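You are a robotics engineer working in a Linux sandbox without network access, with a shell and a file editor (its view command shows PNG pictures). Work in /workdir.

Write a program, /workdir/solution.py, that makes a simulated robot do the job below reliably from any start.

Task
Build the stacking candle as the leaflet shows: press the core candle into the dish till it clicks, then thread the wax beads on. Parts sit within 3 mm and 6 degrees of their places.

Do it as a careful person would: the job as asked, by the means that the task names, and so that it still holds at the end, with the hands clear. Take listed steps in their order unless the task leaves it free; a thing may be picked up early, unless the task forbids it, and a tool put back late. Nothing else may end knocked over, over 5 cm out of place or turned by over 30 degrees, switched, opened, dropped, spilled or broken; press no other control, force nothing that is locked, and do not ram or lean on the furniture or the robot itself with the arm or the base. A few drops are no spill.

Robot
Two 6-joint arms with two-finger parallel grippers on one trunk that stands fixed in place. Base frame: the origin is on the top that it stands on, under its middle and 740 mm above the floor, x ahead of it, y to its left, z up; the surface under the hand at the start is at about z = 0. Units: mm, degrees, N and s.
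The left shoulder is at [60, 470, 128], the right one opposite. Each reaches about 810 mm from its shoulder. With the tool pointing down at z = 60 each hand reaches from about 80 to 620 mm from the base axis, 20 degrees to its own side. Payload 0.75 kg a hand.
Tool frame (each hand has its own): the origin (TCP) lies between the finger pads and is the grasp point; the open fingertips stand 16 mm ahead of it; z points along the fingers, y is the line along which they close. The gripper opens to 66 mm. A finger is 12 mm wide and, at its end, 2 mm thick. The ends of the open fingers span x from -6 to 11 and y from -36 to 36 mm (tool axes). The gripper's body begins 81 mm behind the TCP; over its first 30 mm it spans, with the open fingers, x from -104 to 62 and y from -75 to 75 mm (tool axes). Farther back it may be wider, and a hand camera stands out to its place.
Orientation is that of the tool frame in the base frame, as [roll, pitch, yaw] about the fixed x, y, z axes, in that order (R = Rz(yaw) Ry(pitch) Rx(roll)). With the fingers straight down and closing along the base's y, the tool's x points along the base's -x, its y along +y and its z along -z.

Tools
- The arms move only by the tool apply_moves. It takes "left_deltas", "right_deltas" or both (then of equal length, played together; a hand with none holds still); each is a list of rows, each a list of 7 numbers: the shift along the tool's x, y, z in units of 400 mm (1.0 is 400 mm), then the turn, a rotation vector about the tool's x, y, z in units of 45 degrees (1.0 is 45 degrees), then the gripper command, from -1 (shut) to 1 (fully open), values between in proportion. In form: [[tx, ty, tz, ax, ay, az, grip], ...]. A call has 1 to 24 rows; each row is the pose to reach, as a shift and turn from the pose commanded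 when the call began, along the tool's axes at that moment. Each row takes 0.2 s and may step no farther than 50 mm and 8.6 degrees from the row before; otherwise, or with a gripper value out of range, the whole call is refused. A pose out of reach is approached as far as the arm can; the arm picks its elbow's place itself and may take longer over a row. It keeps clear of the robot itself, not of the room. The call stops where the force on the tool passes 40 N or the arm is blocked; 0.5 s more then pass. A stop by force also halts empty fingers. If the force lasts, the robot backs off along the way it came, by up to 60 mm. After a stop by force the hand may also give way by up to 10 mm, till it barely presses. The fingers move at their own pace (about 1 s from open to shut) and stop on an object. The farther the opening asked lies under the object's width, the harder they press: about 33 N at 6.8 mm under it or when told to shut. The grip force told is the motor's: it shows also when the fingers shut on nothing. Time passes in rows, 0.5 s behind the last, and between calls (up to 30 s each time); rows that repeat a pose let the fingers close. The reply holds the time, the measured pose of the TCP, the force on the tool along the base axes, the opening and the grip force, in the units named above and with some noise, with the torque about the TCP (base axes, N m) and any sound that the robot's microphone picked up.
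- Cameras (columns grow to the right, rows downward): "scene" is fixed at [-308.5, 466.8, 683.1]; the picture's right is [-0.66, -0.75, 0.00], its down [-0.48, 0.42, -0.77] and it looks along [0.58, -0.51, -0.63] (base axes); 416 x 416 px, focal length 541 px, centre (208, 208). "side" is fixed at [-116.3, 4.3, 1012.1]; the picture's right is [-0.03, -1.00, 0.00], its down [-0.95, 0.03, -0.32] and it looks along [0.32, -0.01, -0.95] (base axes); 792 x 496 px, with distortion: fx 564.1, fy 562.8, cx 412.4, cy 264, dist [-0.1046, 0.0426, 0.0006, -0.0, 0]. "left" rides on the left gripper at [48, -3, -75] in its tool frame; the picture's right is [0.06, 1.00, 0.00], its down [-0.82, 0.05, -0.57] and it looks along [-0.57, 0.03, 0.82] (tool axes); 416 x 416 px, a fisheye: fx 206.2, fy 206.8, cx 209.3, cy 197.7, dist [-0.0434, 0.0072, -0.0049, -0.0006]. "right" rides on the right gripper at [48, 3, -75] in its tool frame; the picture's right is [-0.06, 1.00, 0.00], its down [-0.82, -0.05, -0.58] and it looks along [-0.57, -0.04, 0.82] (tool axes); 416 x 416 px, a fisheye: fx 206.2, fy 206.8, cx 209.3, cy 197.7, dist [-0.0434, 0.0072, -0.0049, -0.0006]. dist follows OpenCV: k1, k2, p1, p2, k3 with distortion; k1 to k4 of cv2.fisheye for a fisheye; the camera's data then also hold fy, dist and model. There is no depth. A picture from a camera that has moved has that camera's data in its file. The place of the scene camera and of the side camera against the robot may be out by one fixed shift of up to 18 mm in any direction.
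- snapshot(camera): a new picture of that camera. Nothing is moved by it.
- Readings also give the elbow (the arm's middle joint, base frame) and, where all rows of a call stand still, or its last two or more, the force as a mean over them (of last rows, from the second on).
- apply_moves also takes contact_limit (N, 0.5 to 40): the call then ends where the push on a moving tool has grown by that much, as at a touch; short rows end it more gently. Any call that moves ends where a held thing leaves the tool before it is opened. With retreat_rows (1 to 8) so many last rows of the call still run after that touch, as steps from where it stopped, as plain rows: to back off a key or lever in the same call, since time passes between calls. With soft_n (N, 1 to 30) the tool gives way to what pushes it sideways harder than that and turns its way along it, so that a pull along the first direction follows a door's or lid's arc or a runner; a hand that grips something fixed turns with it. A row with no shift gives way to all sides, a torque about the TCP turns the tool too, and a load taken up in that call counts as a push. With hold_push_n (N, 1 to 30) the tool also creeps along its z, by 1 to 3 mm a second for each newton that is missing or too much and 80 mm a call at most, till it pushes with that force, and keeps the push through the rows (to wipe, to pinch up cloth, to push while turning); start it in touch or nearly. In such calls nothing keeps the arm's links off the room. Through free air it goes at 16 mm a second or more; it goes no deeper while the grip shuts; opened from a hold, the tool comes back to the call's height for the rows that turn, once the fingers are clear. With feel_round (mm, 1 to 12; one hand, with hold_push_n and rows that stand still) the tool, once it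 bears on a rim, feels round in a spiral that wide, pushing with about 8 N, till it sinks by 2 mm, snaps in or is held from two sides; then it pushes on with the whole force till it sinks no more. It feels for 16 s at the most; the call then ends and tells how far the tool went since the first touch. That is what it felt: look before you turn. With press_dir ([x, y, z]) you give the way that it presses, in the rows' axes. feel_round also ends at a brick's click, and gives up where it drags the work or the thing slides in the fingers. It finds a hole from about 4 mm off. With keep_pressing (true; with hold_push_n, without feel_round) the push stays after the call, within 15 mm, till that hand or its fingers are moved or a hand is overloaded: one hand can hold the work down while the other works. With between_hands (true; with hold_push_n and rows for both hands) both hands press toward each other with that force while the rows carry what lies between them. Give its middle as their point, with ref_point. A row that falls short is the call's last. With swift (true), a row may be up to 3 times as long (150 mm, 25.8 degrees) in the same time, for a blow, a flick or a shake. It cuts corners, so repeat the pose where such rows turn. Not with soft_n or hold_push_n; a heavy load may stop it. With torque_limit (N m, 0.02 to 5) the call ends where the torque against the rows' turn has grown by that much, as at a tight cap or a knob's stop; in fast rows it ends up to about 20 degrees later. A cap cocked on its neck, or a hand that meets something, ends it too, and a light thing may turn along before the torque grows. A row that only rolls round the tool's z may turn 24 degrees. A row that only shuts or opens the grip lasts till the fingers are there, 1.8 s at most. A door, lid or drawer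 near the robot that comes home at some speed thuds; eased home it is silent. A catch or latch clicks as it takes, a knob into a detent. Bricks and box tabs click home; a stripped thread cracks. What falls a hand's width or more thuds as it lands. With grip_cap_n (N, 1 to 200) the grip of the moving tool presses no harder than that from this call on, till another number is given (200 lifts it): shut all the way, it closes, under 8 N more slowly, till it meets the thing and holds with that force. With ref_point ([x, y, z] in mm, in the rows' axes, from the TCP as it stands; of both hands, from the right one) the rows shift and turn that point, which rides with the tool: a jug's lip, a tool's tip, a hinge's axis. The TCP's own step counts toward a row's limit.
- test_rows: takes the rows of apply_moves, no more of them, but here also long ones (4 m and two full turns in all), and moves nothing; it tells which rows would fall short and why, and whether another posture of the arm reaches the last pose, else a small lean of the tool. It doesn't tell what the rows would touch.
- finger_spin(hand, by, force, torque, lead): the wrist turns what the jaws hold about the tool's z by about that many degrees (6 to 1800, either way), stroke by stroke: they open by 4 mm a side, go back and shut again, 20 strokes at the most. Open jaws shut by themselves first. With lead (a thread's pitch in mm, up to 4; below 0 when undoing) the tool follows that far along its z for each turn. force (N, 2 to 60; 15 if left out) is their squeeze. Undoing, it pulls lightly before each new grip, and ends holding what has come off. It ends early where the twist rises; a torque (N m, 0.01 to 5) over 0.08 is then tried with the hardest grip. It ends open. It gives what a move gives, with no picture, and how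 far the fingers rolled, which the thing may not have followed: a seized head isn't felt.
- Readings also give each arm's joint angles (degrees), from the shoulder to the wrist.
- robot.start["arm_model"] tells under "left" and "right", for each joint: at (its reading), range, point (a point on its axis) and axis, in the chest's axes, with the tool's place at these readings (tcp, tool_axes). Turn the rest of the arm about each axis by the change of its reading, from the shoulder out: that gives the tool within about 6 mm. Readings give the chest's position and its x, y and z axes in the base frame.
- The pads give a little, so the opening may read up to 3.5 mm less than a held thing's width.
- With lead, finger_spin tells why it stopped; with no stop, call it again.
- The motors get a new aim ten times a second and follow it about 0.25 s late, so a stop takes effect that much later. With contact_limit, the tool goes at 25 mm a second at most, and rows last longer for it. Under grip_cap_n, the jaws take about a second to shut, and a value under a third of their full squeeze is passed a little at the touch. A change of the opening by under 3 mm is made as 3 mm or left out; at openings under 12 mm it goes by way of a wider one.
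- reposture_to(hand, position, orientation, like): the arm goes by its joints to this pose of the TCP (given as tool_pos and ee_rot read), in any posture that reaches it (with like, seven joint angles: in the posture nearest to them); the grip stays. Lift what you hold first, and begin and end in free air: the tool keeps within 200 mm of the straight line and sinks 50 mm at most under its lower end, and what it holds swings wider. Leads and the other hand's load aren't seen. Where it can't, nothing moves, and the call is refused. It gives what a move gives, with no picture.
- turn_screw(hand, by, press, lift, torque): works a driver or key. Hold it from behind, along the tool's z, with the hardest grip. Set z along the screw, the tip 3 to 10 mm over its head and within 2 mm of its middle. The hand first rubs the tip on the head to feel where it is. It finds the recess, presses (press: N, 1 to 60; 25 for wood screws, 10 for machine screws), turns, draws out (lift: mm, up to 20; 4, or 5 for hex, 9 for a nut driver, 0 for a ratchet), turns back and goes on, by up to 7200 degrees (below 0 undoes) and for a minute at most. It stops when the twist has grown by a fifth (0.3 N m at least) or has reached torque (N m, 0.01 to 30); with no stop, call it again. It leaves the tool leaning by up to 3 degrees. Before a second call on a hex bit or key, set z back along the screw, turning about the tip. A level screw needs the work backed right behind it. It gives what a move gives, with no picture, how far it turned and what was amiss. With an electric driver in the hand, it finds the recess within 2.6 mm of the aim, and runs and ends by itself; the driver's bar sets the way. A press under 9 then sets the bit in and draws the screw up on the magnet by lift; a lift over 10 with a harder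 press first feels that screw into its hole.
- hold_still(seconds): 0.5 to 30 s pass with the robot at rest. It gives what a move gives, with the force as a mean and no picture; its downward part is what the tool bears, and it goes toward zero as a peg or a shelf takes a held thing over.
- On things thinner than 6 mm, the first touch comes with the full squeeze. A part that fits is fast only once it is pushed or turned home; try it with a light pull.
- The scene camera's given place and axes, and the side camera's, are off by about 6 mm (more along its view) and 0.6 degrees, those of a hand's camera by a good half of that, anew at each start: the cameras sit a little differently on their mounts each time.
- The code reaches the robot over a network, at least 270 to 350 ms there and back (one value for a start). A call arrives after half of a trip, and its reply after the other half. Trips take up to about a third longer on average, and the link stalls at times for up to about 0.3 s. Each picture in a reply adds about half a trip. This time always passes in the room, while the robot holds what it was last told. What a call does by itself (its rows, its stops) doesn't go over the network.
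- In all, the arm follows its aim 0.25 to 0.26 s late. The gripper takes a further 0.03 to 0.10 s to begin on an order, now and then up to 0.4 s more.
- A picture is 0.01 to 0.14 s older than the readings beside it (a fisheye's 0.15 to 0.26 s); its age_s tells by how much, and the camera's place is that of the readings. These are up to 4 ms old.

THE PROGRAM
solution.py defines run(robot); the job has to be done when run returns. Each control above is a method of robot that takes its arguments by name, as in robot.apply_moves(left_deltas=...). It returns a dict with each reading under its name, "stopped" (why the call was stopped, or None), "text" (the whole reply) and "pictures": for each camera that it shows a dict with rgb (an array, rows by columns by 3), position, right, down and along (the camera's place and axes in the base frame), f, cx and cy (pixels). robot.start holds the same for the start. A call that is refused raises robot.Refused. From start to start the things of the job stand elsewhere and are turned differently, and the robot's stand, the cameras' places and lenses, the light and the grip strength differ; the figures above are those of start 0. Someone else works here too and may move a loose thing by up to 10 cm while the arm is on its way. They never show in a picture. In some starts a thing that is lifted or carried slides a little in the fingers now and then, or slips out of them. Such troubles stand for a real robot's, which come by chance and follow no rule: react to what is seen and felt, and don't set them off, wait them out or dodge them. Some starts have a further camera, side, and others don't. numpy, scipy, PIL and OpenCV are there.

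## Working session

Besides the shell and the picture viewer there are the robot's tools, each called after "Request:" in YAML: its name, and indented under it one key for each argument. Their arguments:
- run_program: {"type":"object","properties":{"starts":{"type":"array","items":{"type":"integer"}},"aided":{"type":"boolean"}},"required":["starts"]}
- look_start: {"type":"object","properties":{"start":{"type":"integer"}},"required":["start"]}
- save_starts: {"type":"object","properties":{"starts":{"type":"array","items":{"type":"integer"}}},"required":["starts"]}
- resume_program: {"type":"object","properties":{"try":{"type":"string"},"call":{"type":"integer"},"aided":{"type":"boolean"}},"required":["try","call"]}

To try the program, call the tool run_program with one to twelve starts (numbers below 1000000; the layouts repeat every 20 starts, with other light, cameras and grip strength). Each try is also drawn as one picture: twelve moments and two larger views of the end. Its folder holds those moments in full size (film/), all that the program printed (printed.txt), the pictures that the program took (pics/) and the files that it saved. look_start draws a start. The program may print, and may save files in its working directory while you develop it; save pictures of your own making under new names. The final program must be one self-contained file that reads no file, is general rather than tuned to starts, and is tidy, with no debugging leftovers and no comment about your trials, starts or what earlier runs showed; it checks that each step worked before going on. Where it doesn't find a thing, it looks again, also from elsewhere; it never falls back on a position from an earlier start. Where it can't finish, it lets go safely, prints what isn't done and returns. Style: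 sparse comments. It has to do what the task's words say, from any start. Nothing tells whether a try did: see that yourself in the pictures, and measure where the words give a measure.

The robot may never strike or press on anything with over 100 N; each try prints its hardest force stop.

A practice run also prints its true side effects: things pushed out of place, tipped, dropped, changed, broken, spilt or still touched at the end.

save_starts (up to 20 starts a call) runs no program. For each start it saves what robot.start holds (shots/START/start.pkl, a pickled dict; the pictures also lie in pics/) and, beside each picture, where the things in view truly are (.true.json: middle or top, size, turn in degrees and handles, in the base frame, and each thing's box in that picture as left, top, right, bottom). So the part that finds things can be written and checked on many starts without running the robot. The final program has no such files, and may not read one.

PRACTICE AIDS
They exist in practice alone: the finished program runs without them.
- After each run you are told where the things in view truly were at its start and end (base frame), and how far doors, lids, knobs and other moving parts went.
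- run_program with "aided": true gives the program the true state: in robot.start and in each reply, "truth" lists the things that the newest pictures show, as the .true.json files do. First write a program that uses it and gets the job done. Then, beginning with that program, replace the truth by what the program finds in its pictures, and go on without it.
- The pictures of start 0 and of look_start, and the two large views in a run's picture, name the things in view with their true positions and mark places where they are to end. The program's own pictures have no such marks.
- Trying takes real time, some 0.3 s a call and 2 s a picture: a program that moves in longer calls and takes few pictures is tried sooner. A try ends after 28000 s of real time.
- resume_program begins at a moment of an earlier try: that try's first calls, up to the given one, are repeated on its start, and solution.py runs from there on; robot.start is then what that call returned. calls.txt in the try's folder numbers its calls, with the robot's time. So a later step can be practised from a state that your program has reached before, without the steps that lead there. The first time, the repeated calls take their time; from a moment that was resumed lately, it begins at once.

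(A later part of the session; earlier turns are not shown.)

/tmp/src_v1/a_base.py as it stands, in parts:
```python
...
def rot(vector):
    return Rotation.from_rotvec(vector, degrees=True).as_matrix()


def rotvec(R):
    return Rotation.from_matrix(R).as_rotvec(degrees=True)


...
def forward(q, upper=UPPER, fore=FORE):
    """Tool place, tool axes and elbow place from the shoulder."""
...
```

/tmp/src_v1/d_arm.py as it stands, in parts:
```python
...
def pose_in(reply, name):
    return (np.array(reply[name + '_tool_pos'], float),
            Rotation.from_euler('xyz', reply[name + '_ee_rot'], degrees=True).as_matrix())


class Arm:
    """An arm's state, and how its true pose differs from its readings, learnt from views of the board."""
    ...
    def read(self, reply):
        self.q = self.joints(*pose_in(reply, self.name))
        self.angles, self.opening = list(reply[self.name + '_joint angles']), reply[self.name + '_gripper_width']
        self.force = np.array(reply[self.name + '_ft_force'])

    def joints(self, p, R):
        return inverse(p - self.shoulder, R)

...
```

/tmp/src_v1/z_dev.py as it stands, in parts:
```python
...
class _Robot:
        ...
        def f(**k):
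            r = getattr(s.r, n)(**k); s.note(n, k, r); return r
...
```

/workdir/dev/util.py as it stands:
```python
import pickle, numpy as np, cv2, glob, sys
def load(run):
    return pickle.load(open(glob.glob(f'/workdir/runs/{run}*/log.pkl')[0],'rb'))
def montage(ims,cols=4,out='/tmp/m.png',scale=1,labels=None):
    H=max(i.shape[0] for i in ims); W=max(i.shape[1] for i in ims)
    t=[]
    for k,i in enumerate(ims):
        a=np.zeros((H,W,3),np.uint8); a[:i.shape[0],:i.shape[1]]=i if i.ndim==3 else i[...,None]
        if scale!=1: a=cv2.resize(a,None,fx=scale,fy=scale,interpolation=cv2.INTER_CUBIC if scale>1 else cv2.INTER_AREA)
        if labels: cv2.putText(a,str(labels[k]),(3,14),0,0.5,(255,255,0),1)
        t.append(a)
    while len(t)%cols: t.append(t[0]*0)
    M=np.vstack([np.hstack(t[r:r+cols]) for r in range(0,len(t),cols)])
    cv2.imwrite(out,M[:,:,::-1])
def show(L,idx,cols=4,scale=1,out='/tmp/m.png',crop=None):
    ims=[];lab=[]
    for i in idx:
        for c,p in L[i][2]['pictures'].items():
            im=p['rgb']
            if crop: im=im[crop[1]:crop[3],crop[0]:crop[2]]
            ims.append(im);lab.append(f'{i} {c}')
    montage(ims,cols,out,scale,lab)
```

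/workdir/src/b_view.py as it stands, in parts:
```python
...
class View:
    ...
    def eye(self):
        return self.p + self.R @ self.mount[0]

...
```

View /tmp/m.png

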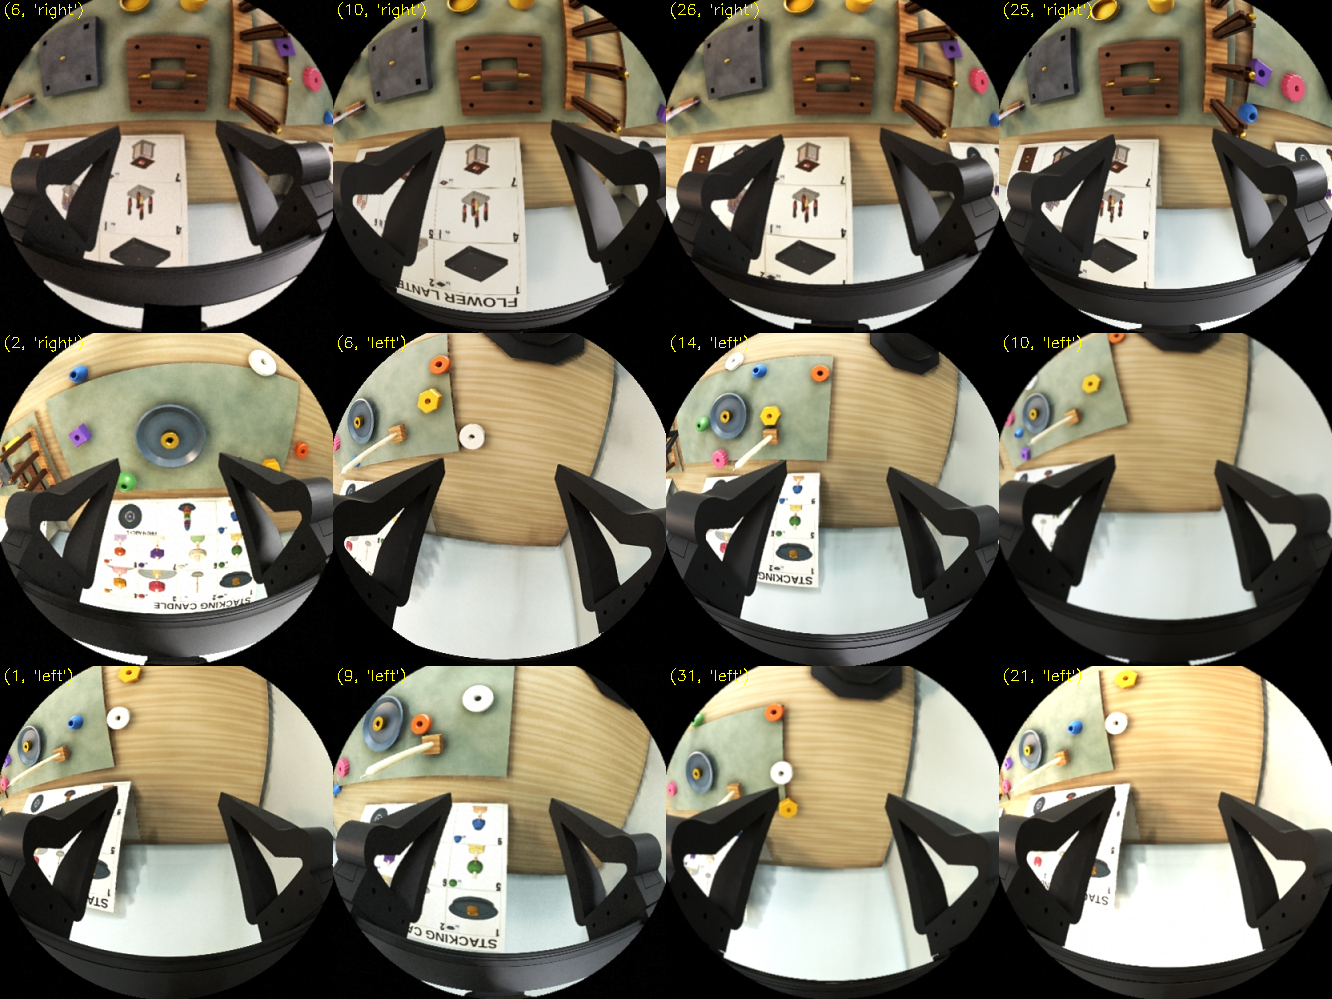

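```bash
cd /workdir/dev; cat > t23.py <<'E'
from lib import *
def jac(q):
    p,R,_=forward(q); P,RR,_=forward(q+0.01*np.eye(6))
    return np.c_[(P-p)/1000, np.radians(rotvec(RR@R.T))].T/np.radians(0.01)
for run in sys.argv[1:]:
    L=load(run); st=L[0][2]; A={h:Arm(h,st) for h in('left','right')}; D={h:[] for h in A}
    for n,k,r in L[1:]:
        if n=='reposture_to':
            A[k['hand']].command=np.array(k['position']),Rotation.from_euler('xyz',k['orientation'],degrees=True).as_matrix()
        if n=='apply_moves':
            h='left' if 'left_deltas' in k else 'right'; a=A[h]; row=np.array(k[h+'_deltas'][-1]); p,R=a.command
            a.command=p+R@row[:3]*400,R@rot(row[3:6]*45); a.read(r)
            if r['stopped']: a.command=pose_in(r,h); continue
            tau=jac(a.q).T@np.r_[a.force,r[h+'_torque']]
            D[h].append(np.r_[a.joints(*a.command)-a.q,tau])
    for h in D:
        d=np.array(D[h]); o=[]
        for j in range(6):
            c=np.polyfit(d[:,j],d[:,6+j],1); o.append('%.2f(%.2f,%.2f)'%(c[0],c[1],np.std(d[:,6+j]-np.polyval(c,d[:,j]))))
        print(run,h[0],len(d),' '.join(o))
E
python t23.py 015 016_start0 016_start42 016_start63 016_start21
```

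```text
015 l 70 -1.61(-0.09,0.63) -2.20(-2.54,1.88) -3.27(-1.60,1.07) -1.37(0.26,0.49) -0.40(-0.07,0.96) -0.11(0.01,0.04)
015 r 83 -0.47(0.09,0.67) -0.67(-0.86,0.94) -2.45(-1.22,1.18) 0.12(-0.06,0.31) 0.27(-0.38,1.10) 0.00(0.00,0.02)
016_start0 l 63 -1.38(-0.01,0.55) -1.32(-1.95,2.05) -3.73(-1.40,1.21) -0.97(-0.19,0.50) 1.30(0.03,1.20) -0.11(-0.01,0.05)
016_start0 r 9 -0.61(0.04,0.20) 0.59(0.77,0.30) -5.47(-1.79,1.10) 0.45(0.02,0.12) 2.89(-0.27,0.99) -0.05(-0.00,0.02)
016_start42 l 34 -1.59(0.00,0.44) -1.18(-1.45,1.07) -4.28(-1.33,0.88) -0.02(-0.17,0.25) -1.27(-0.29,0.98) -0.00(-0.00,0.03)
016_start42 r 31 -1.13(-0.00,0.27) -1.37(-2.93,2.51) -4.27(-2.43,1.30) -0.42(0.08,0.14) 2.69(-0.59,1.13) -0.04(0.01,0.02)
016_start63 l 34 -0.94(0.01,0.63) -1.11(-1.34,1.51) -4.17(-1.29,1.01) -0.43(-0.19,0.49) -0.03(0.09,1.09) -0.10(-0.01,0.04)
016_start63 r 9 -0.45(-0.05,0.19) 0.27(0.05,0.38) -0.95(-2.02,1.65) 0.45(0.01,0.11) 1.18(-1.09,1.19) -0.00(-0.01,0.02)
016_start21 l 8 -0.60(-0.01,0.20) 0.18(0.37,0.36) -4.62(-1.66,1.02) -0.23(0.02,0.15) -1.81(-0.49,1.12) -0.01(0.00,0.02)
016_start21 r 12 -1.60(-0.06,0.38) 0.51(0.58,0.22) -4.02(-1.09,0.86) -0.41(0.09,0.13) -2.76(-0.16,1.14) -0.03(-0.00,0.02)
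```

```bash
cd /workdir/dev; grep -n "press" ../runs/015_start0/trace.txt | cut -c1-120; cat > t24.py <<'E'
from lib import *
def jac(q):
    p,R,_=forward(q); P,RR,_=forward(q+0.01*np.eye(6))
    return np.c_[(P-p)/1000, np.radians(rotvec(RR@R.T))].T/np.radians(0.01)
run,i0,i1=sys.argv[1],int(sys.argv[2]),int(sys.argv[3])
L=load(run); st=L[0][2]; A={h:Arm(h,st) for h in('left','right')}
for i,(n,k,r) in enumerate(L):
    if n=='reposture_to':
        A[k['hand']].command=np.array(k['position']),Rotation.from_euler('xyz',k['orientation'],degrees=True).as_matrix()
    if n=='apply_moves':
        h='left' if 'left_deltas' in k else 'right'; a=A[h]; row=np.array(k[h+'_deltas'][-1]); p,R=a.command
        a.command=p+R@row[:3]*400,R@rot(row[3:6]*45); a.read(r)
        if i==i0: q0=a.q; print(q0, jac(a.q).T@[0,0,-10,0,0,0])
        if i0<=i<=i1: print(i,'dq',a.q-q0,'lead',a.joints(*a.command)-a.q,'tau',-jac(a.q).T@np.r_[a.force,0,0,0],r[h+'_torque'])
E
python t24.py 016_start42 78 88; python t24.py 015 57 76
```

```text
76:  65     press [299.8  62.4 143.9] F [-0.7 -1.   8.8] 10.40 33.40
77:  66     press [300.7  62.6 143.5] F [-0.9 -1.4 11.7] 10.30 32.60
78:  67     press [301.2  62.3 143.2] F [-1.8 -2.5 17.7] 10.30 32.60
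79:  68     press [301.3  61.8 143.1] F [-4.1 -1.  21.2] 10.30 33.40
80:  69     press [301.6  62.  142. ] F [-4.8  1.7 23.1] 10.40 32.80
81:  70     press [302.1  62.  140.5] F [-2.9  2.  22.1] 10.40 32.60
82:  71     press [302.7  62.3 137.9] F [-1.2  1.3 21.9] 10.40 32.70
84:  72     press [301.7  63.4 133.6] F [-3.9  5.7 22.1] 10.40 32.70
85:  73     press [299.5  66.  133. ] F [ 1.9  4.5 -4.6] 10.40 32.90
[53.48 28.11 48.03  8.5  92.15 -4.83] [ 0.    5.25  3.31 -0.29  0.41  0.  ]
78 dq [0. 0. 0. 0. 0. 0.] lead [ 0.08 -2.03 -0.12  0.05 -0.31  0.07] tau [ 0.33 -0.29  1.02  0.08  1.24  0.  ] [-0.16, 0.08, 0.01]
79 dq [-0.05 -0.3   0.59  0.01 -0.59 -0.03] lead [ 0.13 -1.98  0.3   0.03 -0.47 -0.01] tau [ 0.59  2.63  3.9  -0.04  2.55  0.  ] [-0.22, 0.1, 0.0]
80 dq [-0.02 -0.93  1.74 -0.05 -1.61 -0.14] lead [ 0.1  -1.58  0.13  0.1  -0.18 -0.  ] tau [ 0.37  3.39  4.3  -0.16  2.48  0.  ] [-0.25, 0.03, -0.02]
81 dq [-0.04 -1.49  2.73 -0.02 -2.34 -0.27] lead [ 0.12 -1.25  0.08  0.07 -0.17  0.01] tau [ 0.18  4.24  4.66 -0.27  2.34  0.  ] [-0.24, 0.05, -0.03]
82 dq [-0.04 -1.71  3.16 -0.02 -2.86 -0.24] lead [ 0.12 -1.23  0.56  0.06 -0.36 -0.12] tau [ 0.34  4.86  5.1  -0.25  2.42  0.  ] [-0.24, 0.07, -0.02]
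83 dq [ 0.01 -2.37  4.3  -0.07 -3.72 -0.41] lead [ 0.07 -0.76  0.32  0.12 -0.19 -0.06] tau [ 0.41  4.47  3.89 -0.14  1.39  0.  ] [-0.19, -0.02, 0.0]
84 dq [ 0.01 -2.76  5.04 -0.05 -4.48 -0.41] lead [ 0.07 -0.54  0.45  0.11 -0.12 -0.16] tau [ 0.22  6.23  5.77 -0.35  2.27  0.  ] [-0.29, 0.0, -0.01]
85 dq [ 0.04 -3.3   5.99 -0.1  -5.28 -0.59] lead [ 0.04 -0.17  0.35  0.15  0.   -0.08] tau [ 0.07  6.08  4.93 -0.36  1.49  0.  ] [-0.2, -0.09, 0.0]
86 dq [ 0.03 -3.55  6.48 -0.05 -5.91 -0.69] lead [ 0.06 -0.07  0.68  0.12 -0.03 -0.08] tau [-0.03  8.18  7.   -0.55  2.37  0.  ] [-0.3, -0.06, -0.03]
87 dq [-0.19 -4.1   7.49 -0.28 -6.29 -0.65] lead [ 0.27  0.34  0.48  0.35 -0.31 -0.22] tau [ 0.99  8.    5.94 -0.09  1.39  0.  ] [-0.19, 0.01, 0.0]
88 dq [-0.21 -1.03  1.92 -0.15 -0.97 -0.35] lead [ 0.29 -1.14 -1.48  0.2   0.24  0.37] tau [ 0.23 -3.03 -4.39  0.38 -2.77  0.  ] [0.16, -0.15, -0.01]Traceback (most recent call last):
  File "/workdir/dev/t24.py", line 14, in <module>
    if i0<=i<=i1: print(i,'dq',a.q-q0,'lead',a.joints(*a.command)-a.q,'tau',-jac(a.q).T@np.r_[a.force,0,0,0],r[h+'_torque'])
                                   ^^
NameError: name 'q0' is not defined. Did you mean: 'i0'?
```

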